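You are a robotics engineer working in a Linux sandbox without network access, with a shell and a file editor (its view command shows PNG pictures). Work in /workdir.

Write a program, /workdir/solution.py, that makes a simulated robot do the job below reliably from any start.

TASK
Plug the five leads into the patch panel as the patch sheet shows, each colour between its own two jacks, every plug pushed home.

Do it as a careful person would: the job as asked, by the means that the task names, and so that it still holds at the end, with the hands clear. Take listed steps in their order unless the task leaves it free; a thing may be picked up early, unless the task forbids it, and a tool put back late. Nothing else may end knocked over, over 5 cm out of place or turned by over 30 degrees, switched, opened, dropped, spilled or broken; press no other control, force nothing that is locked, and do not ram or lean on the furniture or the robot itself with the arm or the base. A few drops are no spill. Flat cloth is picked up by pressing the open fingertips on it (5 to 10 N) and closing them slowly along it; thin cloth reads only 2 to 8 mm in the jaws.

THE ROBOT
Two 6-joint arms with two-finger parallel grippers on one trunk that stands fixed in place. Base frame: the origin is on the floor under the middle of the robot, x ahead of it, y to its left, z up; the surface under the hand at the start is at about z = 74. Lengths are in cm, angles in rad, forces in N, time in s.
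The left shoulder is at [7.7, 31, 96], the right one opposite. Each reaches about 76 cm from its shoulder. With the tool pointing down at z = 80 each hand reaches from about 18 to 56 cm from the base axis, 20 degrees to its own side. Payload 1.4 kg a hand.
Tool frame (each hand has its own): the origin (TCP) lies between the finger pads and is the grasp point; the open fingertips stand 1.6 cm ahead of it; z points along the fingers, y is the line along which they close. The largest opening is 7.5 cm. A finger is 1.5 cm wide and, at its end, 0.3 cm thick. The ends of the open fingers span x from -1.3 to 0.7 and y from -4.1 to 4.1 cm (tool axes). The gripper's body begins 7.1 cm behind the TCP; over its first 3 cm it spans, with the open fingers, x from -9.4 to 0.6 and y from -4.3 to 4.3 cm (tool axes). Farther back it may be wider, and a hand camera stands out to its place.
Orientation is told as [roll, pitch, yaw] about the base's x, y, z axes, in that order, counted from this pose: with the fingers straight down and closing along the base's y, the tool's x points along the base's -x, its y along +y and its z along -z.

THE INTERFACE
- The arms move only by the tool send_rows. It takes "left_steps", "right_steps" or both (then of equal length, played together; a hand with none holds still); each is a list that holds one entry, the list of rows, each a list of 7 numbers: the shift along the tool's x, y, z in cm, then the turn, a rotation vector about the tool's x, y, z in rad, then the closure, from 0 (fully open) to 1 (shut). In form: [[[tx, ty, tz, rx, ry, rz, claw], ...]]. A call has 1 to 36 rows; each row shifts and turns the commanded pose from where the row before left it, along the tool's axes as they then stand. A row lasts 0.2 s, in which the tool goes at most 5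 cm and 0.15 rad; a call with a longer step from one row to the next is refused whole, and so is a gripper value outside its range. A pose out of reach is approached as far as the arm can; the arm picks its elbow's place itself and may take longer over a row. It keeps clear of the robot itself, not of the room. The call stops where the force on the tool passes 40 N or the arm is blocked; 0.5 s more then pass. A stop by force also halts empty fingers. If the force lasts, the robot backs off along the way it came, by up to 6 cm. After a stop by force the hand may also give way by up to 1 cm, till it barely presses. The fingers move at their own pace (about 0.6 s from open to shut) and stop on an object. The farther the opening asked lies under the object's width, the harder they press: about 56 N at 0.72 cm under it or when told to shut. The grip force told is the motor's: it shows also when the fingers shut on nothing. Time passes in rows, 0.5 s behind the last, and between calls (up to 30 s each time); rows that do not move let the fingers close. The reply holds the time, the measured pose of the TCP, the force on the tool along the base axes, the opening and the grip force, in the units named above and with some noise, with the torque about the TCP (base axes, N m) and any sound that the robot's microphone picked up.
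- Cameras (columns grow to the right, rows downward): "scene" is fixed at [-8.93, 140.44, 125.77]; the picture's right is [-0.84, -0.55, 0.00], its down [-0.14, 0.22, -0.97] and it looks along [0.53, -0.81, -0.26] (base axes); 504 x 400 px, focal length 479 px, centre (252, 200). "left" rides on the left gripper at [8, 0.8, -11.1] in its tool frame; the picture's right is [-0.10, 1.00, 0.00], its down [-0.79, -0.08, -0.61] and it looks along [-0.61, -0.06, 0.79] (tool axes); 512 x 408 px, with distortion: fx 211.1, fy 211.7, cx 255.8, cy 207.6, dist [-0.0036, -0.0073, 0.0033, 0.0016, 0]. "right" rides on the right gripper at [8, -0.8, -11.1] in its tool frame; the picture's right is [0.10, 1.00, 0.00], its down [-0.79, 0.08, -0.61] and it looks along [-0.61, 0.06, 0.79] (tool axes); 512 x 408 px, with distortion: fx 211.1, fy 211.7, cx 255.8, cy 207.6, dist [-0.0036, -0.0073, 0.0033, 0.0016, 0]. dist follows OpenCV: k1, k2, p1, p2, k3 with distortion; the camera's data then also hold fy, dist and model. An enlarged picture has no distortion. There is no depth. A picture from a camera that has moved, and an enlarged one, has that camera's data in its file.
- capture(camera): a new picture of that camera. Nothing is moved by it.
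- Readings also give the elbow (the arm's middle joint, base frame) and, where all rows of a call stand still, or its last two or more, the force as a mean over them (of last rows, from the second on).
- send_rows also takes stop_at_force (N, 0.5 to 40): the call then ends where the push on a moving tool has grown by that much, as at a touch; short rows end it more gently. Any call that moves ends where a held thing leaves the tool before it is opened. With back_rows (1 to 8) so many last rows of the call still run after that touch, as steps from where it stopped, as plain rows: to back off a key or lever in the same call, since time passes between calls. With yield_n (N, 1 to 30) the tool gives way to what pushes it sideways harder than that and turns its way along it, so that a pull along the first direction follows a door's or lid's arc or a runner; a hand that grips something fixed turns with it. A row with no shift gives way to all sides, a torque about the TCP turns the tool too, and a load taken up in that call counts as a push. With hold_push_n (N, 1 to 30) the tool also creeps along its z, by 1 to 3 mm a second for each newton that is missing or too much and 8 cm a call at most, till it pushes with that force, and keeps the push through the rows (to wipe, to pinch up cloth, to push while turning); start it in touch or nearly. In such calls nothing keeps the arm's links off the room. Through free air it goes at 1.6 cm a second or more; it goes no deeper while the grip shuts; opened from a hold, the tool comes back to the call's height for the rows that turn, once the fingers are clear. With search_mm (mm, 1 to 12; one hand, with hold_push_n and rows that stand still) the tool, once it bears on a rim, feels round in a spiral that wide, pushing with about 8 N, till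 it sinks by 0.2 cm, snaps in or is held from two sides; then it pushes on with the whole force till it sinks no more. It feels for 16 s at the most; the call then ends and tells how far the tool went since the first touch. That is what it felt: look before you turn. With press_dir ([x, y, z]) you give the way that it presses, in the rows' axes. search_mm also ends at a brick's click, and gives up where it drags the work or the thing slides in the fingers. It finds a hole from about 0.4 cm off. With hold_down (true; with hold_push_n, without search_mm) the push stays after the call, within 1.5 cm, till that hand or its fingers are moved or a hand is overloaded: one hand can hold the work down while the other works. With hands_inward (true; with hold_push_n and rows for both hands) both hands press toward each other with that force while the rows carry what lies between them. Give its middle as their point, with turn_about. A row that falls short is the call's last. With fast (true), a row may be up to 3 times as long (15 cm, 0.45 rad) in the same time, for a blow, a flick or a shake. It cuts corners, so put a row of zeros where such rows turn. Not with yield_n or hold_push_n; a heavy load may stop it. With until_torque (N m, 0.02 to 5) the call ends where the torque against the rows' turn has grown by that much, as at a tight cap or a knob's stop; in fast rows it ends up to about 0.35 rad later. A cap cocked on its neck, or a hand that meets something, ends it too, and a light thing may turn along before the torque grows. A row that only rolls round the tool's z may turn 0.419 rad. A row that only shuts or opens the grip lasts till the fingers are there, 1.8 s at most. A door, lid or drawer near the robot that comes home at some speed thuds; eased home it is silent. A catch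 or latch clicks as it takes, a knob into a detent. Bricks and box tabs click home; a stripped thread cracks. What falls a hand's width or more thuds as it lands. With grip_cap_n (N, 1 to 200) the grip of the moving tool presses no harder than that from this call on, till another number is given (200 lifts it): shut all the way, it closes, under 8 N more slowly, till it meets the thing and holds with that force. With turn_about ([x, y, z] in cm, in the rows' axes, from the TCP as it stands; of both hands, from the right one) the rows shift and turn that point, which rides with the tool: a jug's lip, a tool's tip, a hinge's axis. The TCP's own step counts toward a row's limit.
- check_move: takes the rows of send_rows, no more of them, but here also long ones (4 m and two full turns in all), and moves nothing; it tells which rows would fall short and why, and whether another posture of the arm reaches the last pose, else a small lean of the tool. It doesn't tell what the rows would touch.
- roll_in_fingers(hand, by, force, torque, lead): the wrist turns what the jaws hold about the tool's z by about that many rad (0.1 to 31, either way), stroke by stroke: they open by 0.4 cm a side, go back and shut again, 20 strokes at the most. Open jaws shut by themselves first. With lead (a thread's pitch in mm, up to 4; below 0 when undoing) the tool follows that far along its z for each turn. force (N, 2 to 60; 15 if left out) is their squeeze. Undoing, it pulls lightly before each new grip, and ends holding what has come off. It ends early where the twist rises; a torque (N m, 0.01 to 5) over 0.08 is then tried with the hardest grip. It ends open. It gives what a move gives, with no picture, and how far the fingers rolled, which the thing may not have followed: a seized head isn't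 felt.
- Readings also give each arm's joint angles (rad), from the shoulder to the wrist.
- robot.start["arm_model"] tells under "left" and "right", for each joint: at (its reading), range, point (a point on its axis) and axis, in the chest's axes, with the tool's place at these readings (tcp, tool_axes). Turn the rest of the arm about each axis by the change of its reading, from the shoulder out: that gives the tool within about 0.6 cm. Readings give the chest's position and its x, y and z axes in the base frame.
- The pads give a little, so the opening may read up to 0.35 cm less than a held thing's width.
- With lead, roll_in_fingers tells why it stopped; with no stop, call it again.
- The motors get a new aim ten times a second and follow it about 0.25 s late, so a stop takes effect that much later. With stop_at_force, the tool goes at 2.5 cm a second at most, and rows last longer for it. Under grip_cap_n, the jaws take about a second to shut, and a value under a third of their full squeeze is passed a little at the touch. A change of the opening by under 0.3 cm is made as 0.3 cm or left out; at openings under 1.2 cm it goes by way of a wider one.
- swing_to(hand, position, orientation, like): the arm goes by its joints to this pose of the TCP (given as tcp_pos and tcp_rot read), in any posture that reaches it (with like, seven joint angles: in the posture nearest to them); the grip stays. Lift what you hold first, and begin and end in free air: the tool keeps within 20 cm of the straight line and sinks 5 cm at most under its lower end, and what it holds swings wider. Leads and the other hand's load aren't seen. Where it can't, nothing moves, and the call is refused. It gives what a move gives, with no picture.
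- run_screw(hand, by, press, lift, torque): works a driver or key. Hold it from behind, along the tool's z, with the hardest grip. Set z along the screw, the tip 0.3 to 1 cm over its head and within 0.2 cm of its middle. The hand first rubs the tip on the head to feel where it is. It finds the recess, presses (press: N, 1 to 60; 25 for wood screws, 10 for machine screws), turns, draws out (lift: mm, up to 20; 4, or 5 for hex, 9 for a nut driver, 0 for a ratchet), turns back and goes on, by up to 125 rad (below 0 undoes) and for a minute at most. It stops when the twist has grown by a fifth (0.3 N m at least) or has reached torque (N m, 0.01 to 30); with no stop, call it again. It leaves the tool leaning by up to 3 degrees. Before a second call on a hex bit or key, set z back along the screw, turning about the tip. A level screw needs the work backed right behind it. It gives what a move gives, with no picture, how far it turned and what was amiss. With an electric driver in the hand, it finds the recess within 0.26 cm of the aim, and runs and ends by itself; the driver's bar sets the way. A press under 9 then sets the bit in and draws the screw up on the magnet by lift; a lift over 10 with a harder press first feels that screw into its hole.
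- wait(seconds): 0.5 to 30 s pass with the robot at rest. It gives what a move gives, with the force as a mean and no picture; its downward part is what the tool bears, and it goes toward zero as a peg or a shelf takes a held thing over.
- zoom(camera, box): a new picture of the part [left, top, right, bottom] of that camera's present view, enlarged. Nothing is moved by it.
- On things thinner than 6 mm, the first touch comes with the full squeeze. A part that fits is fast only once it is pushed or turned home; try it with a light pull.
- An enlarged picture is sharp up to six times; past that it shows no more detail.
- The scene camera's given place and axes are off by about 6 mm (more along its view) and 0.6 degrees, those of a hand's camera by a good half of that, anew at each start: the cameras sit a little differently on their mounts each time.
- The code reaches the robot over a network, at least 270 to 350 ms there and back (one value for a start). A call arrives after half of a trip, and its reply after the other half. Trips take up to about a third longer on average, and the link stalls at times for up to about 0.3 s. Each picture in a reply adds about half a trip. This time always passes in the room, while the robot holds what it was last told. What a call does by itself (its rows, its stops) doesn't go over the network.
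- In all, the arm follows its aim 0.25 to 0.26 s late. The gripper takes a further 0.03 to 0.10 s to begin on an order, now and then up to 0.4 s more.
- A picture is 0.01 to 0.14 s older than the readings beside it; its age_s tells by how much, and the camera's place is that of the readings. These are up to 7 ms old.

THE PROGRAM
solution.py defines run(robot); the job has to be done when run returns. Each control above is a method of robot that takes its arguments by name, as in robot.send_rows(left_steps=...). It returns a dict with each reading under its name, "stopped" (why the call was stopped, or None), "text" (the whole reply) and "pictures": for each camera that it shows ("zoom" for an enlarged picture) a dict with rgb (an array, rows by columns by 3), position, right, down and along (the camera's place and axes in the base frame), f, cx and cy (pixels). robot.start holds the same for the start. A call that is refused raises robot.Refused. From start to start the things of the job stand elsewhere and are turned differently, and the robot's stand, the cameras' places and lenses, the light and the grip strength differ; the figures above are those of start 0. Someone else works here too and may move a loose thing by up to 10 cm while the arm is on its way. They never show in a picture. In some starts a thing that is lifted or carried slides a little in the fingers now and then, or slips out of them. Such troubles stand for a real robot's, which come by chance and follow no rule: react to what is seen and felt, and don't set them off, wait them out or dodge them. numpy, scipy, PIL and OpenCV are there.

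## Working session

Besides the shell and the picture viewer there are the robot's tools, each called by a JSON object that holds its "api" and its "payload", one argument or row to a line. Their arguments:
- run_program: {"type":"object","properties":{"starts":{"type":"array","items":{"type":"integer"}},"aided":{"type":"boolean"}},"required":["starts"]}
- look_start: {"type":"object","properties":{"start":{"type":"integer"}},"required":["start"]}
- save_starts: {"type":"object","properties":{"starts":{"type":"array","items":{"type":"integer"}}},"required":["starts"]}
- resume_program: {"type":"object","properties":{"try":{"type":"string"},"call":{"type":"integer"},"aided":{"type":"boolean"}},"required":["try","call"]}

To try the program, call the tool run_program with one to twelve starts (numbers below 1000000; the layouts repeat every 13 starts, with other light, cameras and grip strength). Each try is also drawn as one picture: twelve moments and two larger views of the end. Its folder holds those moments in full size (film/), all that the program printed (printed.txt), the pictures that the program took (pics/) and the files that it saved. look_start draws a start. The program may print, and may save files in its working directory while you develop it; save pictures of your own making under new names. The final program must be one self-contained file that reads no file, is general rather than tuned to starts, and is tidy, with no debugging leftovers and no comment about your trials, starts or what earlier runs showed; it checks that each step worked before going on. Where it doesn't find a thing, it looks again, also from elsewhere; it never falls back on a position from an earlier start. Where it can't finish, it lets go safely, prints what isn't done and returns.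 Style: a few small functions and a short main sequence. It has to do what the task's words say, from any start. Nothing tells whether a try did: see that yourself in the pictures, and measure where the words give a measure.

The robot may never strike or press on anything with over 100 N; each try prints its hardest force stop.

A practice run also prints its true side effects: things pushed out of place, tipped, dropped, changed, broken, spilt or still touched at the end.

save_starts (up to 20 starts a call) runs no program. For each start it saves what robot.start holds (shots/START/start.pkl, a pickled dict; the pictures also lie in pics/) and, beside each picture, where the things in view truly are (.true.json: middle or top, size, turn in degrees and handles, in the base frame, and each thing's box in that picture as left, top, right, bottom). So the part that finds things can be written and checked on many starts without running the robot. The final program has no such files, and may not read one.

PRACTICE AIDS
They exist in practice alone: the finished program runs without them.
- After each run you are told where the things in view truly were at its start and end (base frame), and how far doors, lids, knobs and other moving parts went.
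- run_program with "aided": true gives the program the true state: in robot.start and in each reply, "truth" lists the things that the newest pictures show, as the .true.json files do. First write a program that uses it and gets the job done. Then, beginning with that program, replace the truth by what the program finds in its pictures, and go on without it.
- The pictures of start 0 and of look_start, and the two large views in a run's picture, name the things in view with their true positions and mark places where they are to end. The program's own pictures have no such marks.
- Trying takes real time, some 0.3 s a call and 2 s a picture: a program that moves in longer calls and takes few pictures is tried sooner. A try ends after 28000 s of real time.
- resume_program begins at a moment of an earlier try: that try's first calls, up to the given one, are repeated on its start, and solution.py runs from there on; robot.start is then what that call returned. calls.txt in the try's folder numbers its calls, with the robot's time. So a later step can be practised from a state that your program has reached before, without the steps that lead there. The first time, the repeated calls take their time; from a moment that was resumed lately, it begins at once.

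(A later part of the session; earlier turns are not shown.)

View /workdir/tmp/a.png

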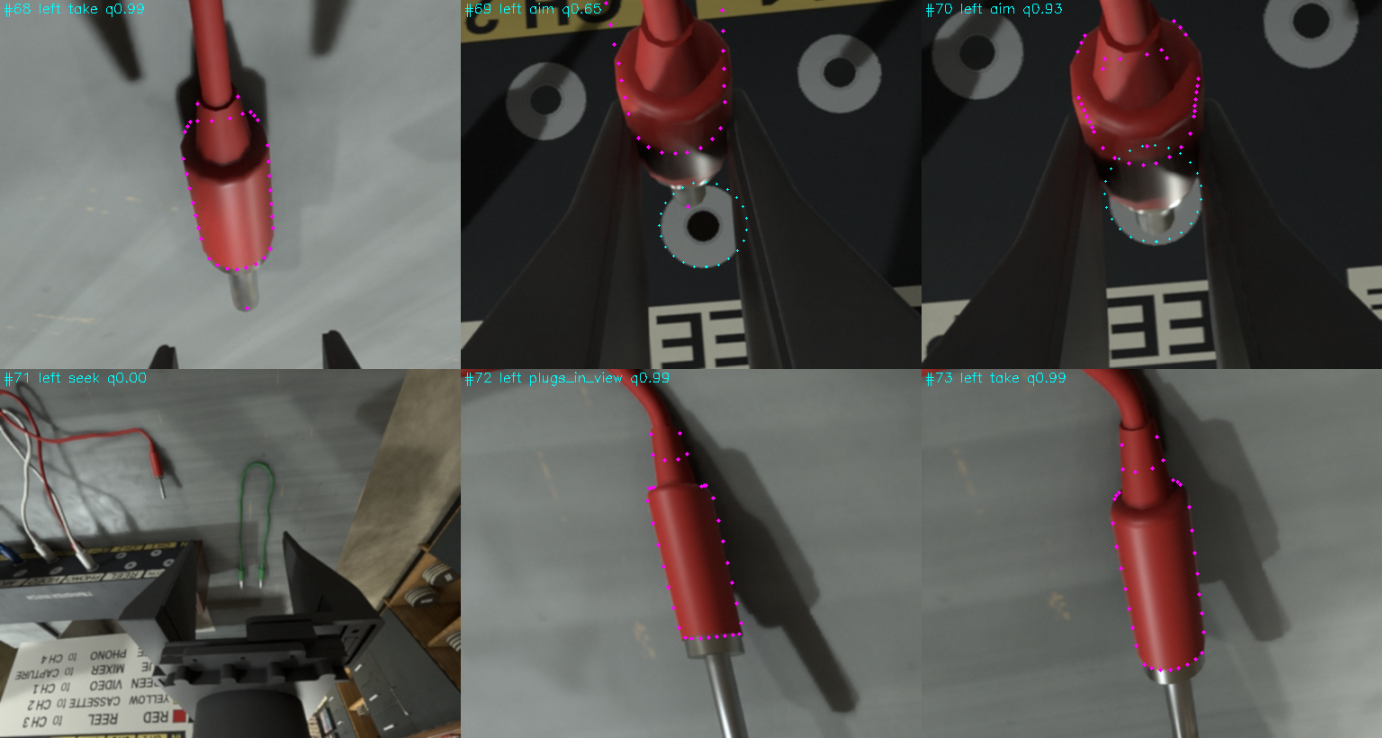

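```bash
cd /workdir && ls && wc -l dev/*.py
```

```text
build.sh
dev
dev_v1
dev_v2
dev_v3
dev_v4_before
dev_v5
dev_v5_before
dev_v6
mont.py
pics
runs
shots
solution.py
start0
tmp
   599 dev/act.py
    56 dev/base.py
    20 dev/cal.py
   382 dev/core.py
   300 dev/core_old.py
    94 dev/dbg.py
    20 dev/e2.py
    21 dev/e3.py
    55 dev/e4.py
    31 dev/e5.py
    59 dev/e6.py
    64 dev/e7.py
    74 dev/e8.py
    16 dev/r1.py
    21 dev/r2.py
    22 dev/r3.py
     3 dev/r4.py
     6 dev/r5.py
     7 dev/r6.py
    12 dev/r7.py
   204 dev/see.py
   143 dev/see_old.py
    36 dev/vis.py
    38 dev/x1.py
  2283 total
```

```bash
cd /workdir && cat dev/core.py
```

```text
"""Plug the five leads into the patch panel as the patch sheet shows.

The arms are first calibrated on the panel's jacks, and the sheet's diagram is read. Each plug is then found on the
table, gripped, lined up with its jack by the hand's camera, pushed till it snaps, and looked at to see that it is home.
Lengths are in cm, angles in rad, forces in N; poses are 4 x 4 matrices in the base frame.
"""
from functools import lru_cache
from itertools import product

import cv2
import numpy as np
from scipy.optimize import least_squares
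from scipy.spatial.transform import Rotation

# The robot; points are in the tool's frame.
HANDS = ("left", "right")
JOINTS = [0, 1, 3, 4, 5, 6]  # the six of the seven readings that move
STIFFNESS = np.array([8000, 8000, 8000, 1000, 1000, 1000])  # N cm / rad
LEAST_ELBOW = 0.42
GRIP = np.array([0.1, 0.0, 1.0])
OPEN_TIPS = np.array([[0.55, -3.9, 1.55], [0.55, 3.9, 1.55]])

# The panel's frame lies on the table under the middle of its face, with x pointing into it.
TABLE = 74.0
UP = np.array([0.0, 0.0, 1.0])
JACKS = np.array([[0, 19.25 - 7 * i, 7.0] for i in range(6)] + [[0, 15.75 - 7 * i, 3.6] for i in range(6)])
PANEL_BOX = np.array([[-0.7, -24.9, -1], [10.7, 24.9, 11.5]])
SHEET_BOX = np.array([[16.0, -23.0, -1], [40.0, 23.0, 38.0]])
PLUG_BOX = np.array([[-4.0, -0.65, -0.65], [0.0, 0.65, 0.65]])

# A plug's frame lies in the middle of its coloured body, with x toward the tip.
RADIUS, HALF_BODY, COLLAR = 0.75, 1.6, 2.0
TIP = np.array([5.0, 0.0, 0.0])
FRONT_EDGE = (-1.0, -0.7, -0.4, -0.12, 0.12, 0.4, 0.7, 1.0)  # angles round the body
PROFILE = [(along, RADIUS - 0.01) for along in np.linspace(-1.3, 1.4, 7)] + [(-2.2, 0.37), (-2.6, 0.32)]
HUES = {"red": (0, 18), "yellow": (58, 23), "green": (135, 30), "blue": (215, 32)}  # middle and width in degrees
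COLOURS = [*HUES, "white"]

# Spots to look from: y counts from the panel's middle toward the arm's own side.
JACK_VIEWS = [(34, 2, 94, 0, -0.6, 0), (38, 0, 86, 0, -0.75, 0), (38, 14, 88, -0.2, -0.7, -0.5),
              (36, -2, 88, 0.2, -0.7, 0.35), (38, 8, 97, 0.3, -0.4, 0), (36, 2, 97, -0.3, -0.4, 0),
              (33, 20, 96, 0, -0.5, -0.6), (41, 10, 83, 0, -0.7, 0)]
FINGER_VIEWS = [(30, 12, 86, 0, 0, 0), (31, 20, 88, 0, 0, 0), (30, 4, 87, 0, 0, 0.3)]
SHEET_VIEWS = [(36, 0, 103, 0, -1.35, 0), (32, 6, 106, 0, -1.3, -0.1)]
TABLE_VIEWS = [(35, 6, 94, 0, 0, 0), (38, 32, 94, 0, 0, 0), (46, 38, 92, 0, -0.25, 0),
               (28, 32, 90, 0, 0.15, 0), (29, 6, 90, 0, 0.15, 0), (40, 14, 90, 0, 0, -0.5)]

REST = (26, 46, 100, 0, -0.3, 0)
HOVER, STANDOFF = 8.0, 9.0  # above a plug, before a jack
CARRY, CRUISE = 84.5, 92.0  # heights of the hand with and without a lead
EMPTY = 0.06  # opening of jaws that are shut on nothing
GENTLE = 0.3  # length of a row near the table
CELL = 0.2  # grid of the table's map
OPENINGS = [2.5, 3.2, 2.0]  # for one attempt at a grasp after another
ENTRIES = [(7, True), (8.5, False), (6.5, True)]  # for each attempt: how far out to aim, and whether to refit the hold
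LEAST_MATCHES = [0.75, 0.68, 0.6, 0.55]  # for what counts as a plug, in one round of work after another


# ---- Geometry ----

def turn(vector):
    return cv2.Rodrigues(np.array(vector, float))[0]


def turn_of(matrix):
    return Rotation.from_matrix(matrix).as_rotvec()


def frame(origin, axes=np.eye(3)):
    pose = np.eye(4)
    pose[:3, :3], pose[:3, 3] = axes, origin
    return pose


def apply(pose, points):
    return np.asarray(points, float) @ pose[:3, :3].T + pose[:3, 3]


def wrap(angle):
    return (angle + np.pi) % (2 * np.pi) - np.pi


def unit(vectors):
    return vectors / np.linalg.norm(vectors, axis=-1, keepdims=True)


def distance(a, b):
    return np.linalg.norm(a[:3, 3] - b[:3, 3])


def yaw_of(pose):
    return np.arctan2(pose[1, 0], pose[0, 0])


def raised(pose, by):
    return frame(UP * by) @ pose


def drawn(pose, by):
    """The pose drawn back along its own x."""
    return pose @ frame([-by, 0, 0])


def panel_frame(x, y, yaw):
    return frame([x, y, TABLE], turn(UP * yaw))


def plug_frame(x, y, z, yaw, rise=0.0):
    return frame([x, y, z], turn(UP * yaw) @ turn([0, -rise, 0]))


def tool_axes(roll, pitch, yaw):
    return Rotation.from_euler("xyz", [roll, pitch, yaw]).as_matrix() @ np.diag([-1.0, 1.0, -1.0])


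def tool_pose(spot):
    """A spot is [x, y, z, roll, pitch, yaw] of the TCP."""
    return frame(spot[:3], tool_axes(*spot[3:]))


def spot_of(pose):
    return np.r_[pose[:3, 3], Rotation.from_matrix(pose[:3, :3] @ np.diag([-1.0, 1.0, -1.0])).as_euler("xyz")]


def camera_pose(picture):
    axes = np.array([picture["right"], picture["down"], picture["along"]]).T
    return frame(picture["position"], Rotation.from_matrix(axes).as_matrix())


# ---- Arms and cameras ----

class View:
    """An undistorted picture with the pose of its camera."""

    def __init__(self, picture, arm):
        self.rgb, self.arm, self.joints = picture["rgb"], arm, arm.joints
        self.f, self.centre = picture["f"], np.array([picture["cx"], picture["cy"]]) - 0.5
        self.read_tool = camera_pose(picture) @ np.linalg.inv(arm.mount)
        self.slack = np.linalg.inv(arm.forward(self.joints)[0]) @ self.read_tool
        self.place(arm.error)

    def place(self, error):
        self.tool = frame(error[12:]) @ self.arm.forward(self.joints + error[:6])[0] @ self.slack
        self.pose = self.tool @ self.arm.mount @ frame(error[6:9], turn(error[9:12]))

    def project(self, points):
        local = (np.asarray(points, float) - self.pose[:3, 3]) @ self.pose[:3, :3]
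        return self.f * local[..., :2] / np.maximum(local[..., 2:], 1e-2) + self.centre

    def sample(self, points, image=None):
        uv = np.clip(self.project(points), -9, 9999).astype(np.float32)
        return cv2.remap(self.rgb if image is None else image, uv[..., 0], uv[..., 1], cv2.INTER_LINEAR)


class Arm:
    """One arm: its kinematics and its moves in true coordinates.

    error holds what calibration finds: six joint offsets, the camera's shift and turn, and the shoulder's shift.
    """

    def __init__(self, robot, side):
        self.robot, self.side, self.sign = robot, side, 1 if side == "left" else -1
        model = robot.start["arm_model"][side]
        chest = frame(robot.start["chest position"], np.array(robot.start["chest axes"]).T)
        self.zero, self.limits = np.array(model["at"])[JOINTS], np.array(model["range"])[JOINTS] + [0.06, -0.06]
        self.limits[2, 0] = LEAST_ELBOW
        self.points = apply(chest, np.array(model["point"])[JOINTS])
        self.axes = np.array(model["axis"])[JOINTS] @ chest[:3, :3].T
        self.axes /= np.linalg.norm(self.axes, axis=1)[:, None]
        self.home = chest @ frame(model["tcp"], Rotation.from_matrix(np.array(model["tool_axes"]).T).as_matrix())
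        self.error, self.opening, self.heard, self.grey = np.zeros(15), 7.5, "", np.ones(3)
        self.note(robot.start)
        self.command = self.read
        self.mount = np.linalg.inv(self.read) @ camera_pose(robot.start["pictures"][side])
        self.lens = robot.start["pictures"][side]

    def note(self, reply):
        self.reply = reply
        self.read = tool_pose(np.r_[reply[self.side + "_tcp_pos"], reply[self.side + "_tcp_rot"]])
        self.joints = np.array(reply[self.side + "_joint angles"])[JOINTS]
        self.width = reply[self.side + "_gripper_width"]
        self.heard += str(reply.get("heard", ""))

    def forward(self, joints):
        """The tool's pose at these joint angles, with the joints' axes and a point on each."""
        pose, axes, points = np.eye(4), [], []
        for axis, point, angle in zip(self.axes, self.points, joints - self.zero):
            axes.append(pose[:3, :3] @ axis)
            points.append(pose[:3, :3] @ point + pose[:3, 3])
            step = turn(axis * angle)
            pose = pose @ frame(point - step @ point, step)
        return pose @ self.home, np.array(axes), np.array(points)

    def solve(self, pose, joints=None):
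        """The joint readings that bring the true tool nearest to this pose, and whether it gets there."""
        if joints is None:
            bearing = np.arctan2(*(pose[:3, 3] - self.points[0])[1::-1])
            wrist = wrap(spot_of(pose)[5] - bearing)
            joints = np.array([-self.sign * bearing, 0.4, 1.7, 0.4, 1.57, self.sign * wrist])
        for _ in range(25):
            joints = np.clip(joints, self.limits[:, 0], self.limits[:, 1])
            now, axes, points = self.forward(joints + self.error[:6])
            spin = cv2.Rodrigues(pose[:3, :3] @ now[:3, :3].T)[0].ravel()
            miss = np.r_[pose[:3, 3] - self.error[12:] - now[:3, 3], 12 * spin]
            if np.linalg.norm(miss) < 0.01:
                return joints, True
            jacobian = np.vstack([np.cross(axes, now[:3, 3] - points).T, 12 * axes.T])
            pull = jacobian.T @ miss
            jacobian[:, np.where(pull > 0, joints >= self.limits[:, 1], joints <= self.limits[:, 0])] = 0
            step = np.linalg.solve(jacobian.T @ jacobian + 0.5 * np.eye(6), jacobian.T @ miss)
            joints = joints + step / max(1, np.abs(step).max() / 0.4)
        return np.clip(joints, self.limits[:, 0], self.limits[:, 1]), False

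    def pose(self):
        """Where the tool truly is."""
        slack = np.linalg.inv(self.forward(self.joints)[0]) @ self.read
        return frame(self.error[12:]) @ self.forward(self.joints + self.error[:6])[0] @ slack

    def rows(self, poses, pace):
        rows, last = [], self.command
        for pose in poses:
            step = np.linalg.inv(last) @ pose
            spin = turn_of(step[:3, :3])
            count = int(max(np.linalg.norm(step[:3, 3]) / pace, np.linalg.norm(spin) / 0.145)) + 1
            for i in range(count):
                shift = turn(-spin * i / count) @ step[:3, 3] / count
                rows.append([float(v) for v in (*shift, *spin / count, 1 - self.opening / 7.5)])
            last = pose
        return rows

    def send(self, poses, pace=4.9):
        """Command these poses, in rows no longer than pace; False if the arm was stopped or fell short."""
        rows = self.rows(poses, pace)
        for first in range(0, len(rows), 36):
            self.note(self.robot.send_rows(**{self.side + "_steps": [rows[first:first + 36]]}))
            text = self.reply["text"]
            if self.reply["stopped"] or "out of reach" in text or "now the measured" in text:
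                self.command = self.read
                return False
        self.command = poses[-1]
        return True

    def move(self, *goals, step=3.5):
        """Go along straight legs through these poses, or as near to them as the arm can."""
        drift = np.linalg.inv(self.read) @ self.command
        if np.linalg.norm(drift[:3, 3]) > 1.2 or np.linalg.norm(turn_of(drift[:3, :3])) > 0.04:
            self.command = self.read
        here, joints, poses = spot_of(self.pose()), self.joints, []
        for goal in goals:
            leg = spot_of(goal) - here
            count = int(max(np.linalg.norm(leg[:3]) / step, np.linalg.norm(leg[3:]) / 0.11)) + 1
            for share in [*np.arange(1, count) / count, 1, 1]:
                joints = self.solve(tool_pose(here + leg * share), joints)[0]
                poses.append(self.forward(joints)[0])
            here = here + leg
        if self.send(poses):
            return True
        gaps = [np.linalg.norm(goal[:3, 3] - self.pose()[:3, 3]) for goal in goals[:-1]] + [7]
        passed = int(np.argmin(gaps)) + 1
        return not self.reply["stopped"] and passed < len(goals) and self.move(*goals[passed:], step=step)

    def step_to(self, pose, pace=1.5):
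        """A short move that also works off what friction has left."""
        return self.send([self.command @ np.linalg.inv(self.pose()) @ pose] * 2, pace)

    def leaning(self, pose, force):
        """The pose to command so that the soft joints hold the tool at pose while it pushes with force."""
        joints = self.solve(pose, self.joints)[0]
        now, axes, points = self.forward(joints)
        return self.forward(joints + np.cross(axes, apply(now, GRIP) - points) @ force / STIFFNESS)[0]

    def grip(self, opening):
        self.opening = opening
        self.send([self.command] * 2)

    def look(self, points=None, margin=0):
        """A picture of the whole view, or enlarged round these points."""
        size = np.array(self.lens["rgb"].shape[1::-1])
        box = [0, 0, *size]
        if points is not None:
            pose = self.pose() @ self.mount @ frame(self.error[6:9], turn(self.error[9:12]))
            local = apply(np.linalg.inv(pose), np.atleast_2d(points))
            uv = self.lens["f"] * local[:, :2] / np.maximum(local[:, 2:], 1) + [self.lens["cx"], self.lens["cy"]]
            half = np.clip((np.ptp(uv, axis=0) / 2 + margin) / size, 1 / 12, 0.5).max() * size
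            middle = np.clip((uv.min(0) + uv.max(0)) / 2, half, size - half)
            box = [*middle - half, *middle + half]
        reply = self.robot.zoom(camera=self.side, box=[int(round(v)) for v in box])
        return View(reply["pictures"]["zoom"], self)


# ---- Seeing the panel and the sheet ----

def peaks(score, radius, least):
    """Local maxima as (column, row, score), finer than a pixel."""
    found = []
    tops = (score == cv2.dilate(score, np.ones((2 * radius + 1,) * 2))) & (score > least)
    for y, x in zip(*np.nonzero(tops[1:-1, 1:-1])):
        row, column = score[y + 1, x:x + 3], score[y:y + 3, x + 1]
        shift = [(v[2] - v[0]) / (2 * (2 * v[1] - v[0] - v[2]) + 1e-9) for v in (row, column)]
        found.append([x + 1 + shift[0], y + 1 + shift[1], row[1]])
    return np.array(found).reshape(-1, 3)


def upright_grid(plane, ys, zs):
    """Points on the plane x = 0 of this frame, in rows of equal z."""
    return apply(plane, np.stack(np.broadcast_arrays(0.0, ys[None], zs[:, None]), -1))


def round_marks(view, plane, image, radii, least, cell=0.1):
    """Places (y, z) on an upright plane where the image shows a light ring between these radii."""
    ys, zs = np.arange(-34, 34, cell), np.arange(-9, 19, cell)
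    flat = view.sample(upright_grid(plane, ys, zs), image).astype(np.float32)
    half = round(1.4 * radii[1] / cell)
    radius = np.hypot(*np.mgrid[-half:half + 1, -half:half + 1]) * cell
    ring = cv2.GaussianBlur(((radius >= radii[0]) & (radius < radii[1])).astype(np.float32), (0, 0), 0.12 / cell)
    found = peaks(cv2.matchTemplate(flat, ring, cv2.TM_CCOEFF_NORMED), half // 2, least)
    return (found[:, :2] + half) * cell + [ys[0], zs[0]]


def match_pattern(pattern, places, scales=(0.75, 1.3), shift=99.0):
    """Pairs (pattern index, place index) of the best fit of the jacks' pattern among these places."""
    best, best_score = [], 0
    model, seen = pattern @ [1, 1j], places @ [1, 1j]
    full = np.c_[pattern, np.ones(len(pattern))]
    for a, b in np.ndindex(len(seen), len(seen)):
        ratio = (seen[a] - seen[b]) / (model[0] - model[1])
        if not scales[0] < abs(ratio) < scales[1] or abs(np.angle(ratio)) > 0.25:
            continue
        for i in range(len(model)):
            guess = seen[a] + ratio * (model - model[i])
            for gate in (1.2, 1.0, 0.8):
                gaps = np.abs(guess[:, None] - seen)
                hit = np.flatnonzero(gaps.min(1) < gate * abs(ratio))
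                if np.linalg.matrix_rank(full[hit]) == 3 and len(hit) > 3:
                    guess = full @ np.linalg.lstsq(full[hit], seen[gaps[hit].argmin(1)], rcond=None)[0]
            moved = abs((guess - model)[hit].mean()) if len(hit) else np.inf
            score = len(hit) - 0.01 * moved
            if moved < shift and score > best_score:
                best, best_score = list(zip(hit, gaps[hit].argmin(1))), score
    return best


def sight_jacks(view, panel, shift):
    """The jacks seen in a picture, as indices and pixels."""
    places = round_marks(view, panel, view.rgb[..., 2].copy(), (0.35, 1.0), 0.75)
    pairs = np.array(match_pattern(JACKS[:, 1:], places, shift=shift), int).reshape(-1, 2)
    return pairs[:, 0], view.project(apply(panel, np.insert(places[pairs[:, 1]], 0, 0, axis=1)))


def sight_fingertips(view):
    """The pixels of the two open fingertips, dark against the table, or None."""
    value, pixels = cv2.GaussianBlur(view.rgb.max(2), (0, 0), 1).astype(float), []
    reach = int(0.075 * view.f)
    for u, v in view.project(apply(view.tool, OPEN_TIPS)).astype(int):
        left, top = max(u - reach, 0), max(v - reach, 0)
        patch = value[top:v + 2 * reach, left:u + reach]
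        dark, light = np.percentile(patch, 8), np.percentile(patch[:reach], 25)
        _, labels = cv2.connectedComponents((patch < dark + 0.45 * (light - dark)).astype(np.uint8))
        rows, columns = np.nonzero(labels == np.bincount(labels[-1], labels[-1] > 0).argmax())
        if light < 1.4 * dark or rows.min() < 2:
            return None
        pixels.append([left + columns[rows < rows.min() + 0.006 * view.f].mean(), top + rows.min() - 0.5])
    return np.array(pixels)


def calibrate(arms, sightings, panel):
    """Fit both arms' errors and the panel's pose to sightings of the jacks and of the fingertips."""
    spread = np.tile(np.r_[0.03, 0.02, 0.015, 0.04, 0.04, 0.04, [0.35] * 3, [0.006] * 3, [0.5] * 3], 2)

    def misses(values):
        jacks, out = apply(panel_frame(*values[30:]), JACKS), [values[:30] / spread]
        for view, indices, pixels in sightings:
            view.place(values[:15] if view.arm is arms[0] else values[15:30])
            points = apply(view.tool, OPEN_TIPS) if indices is None else jacks[indices]
            out.append((view.project(points) - pixels).ravel() / view.f / 0.002)
            out.append((view.tool[:3, 3] - view.read_tool[:3, 3]) / 1.2)
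        return np.concatenate(out)

    first = np.r_[arms[0].error, arms[1].error, panel[:2, 3], yaw_of(panel)]
    fit = least_squares(misses, first, loss="soft_l1", x_scale=np.r_[spread, 1, 1, 0.03], max_nfev=25)
    arms[0].error, arms[1].error = fit.x[:15], fit.x[15:30]
    return panel_frame(*fit.x[30:])
```

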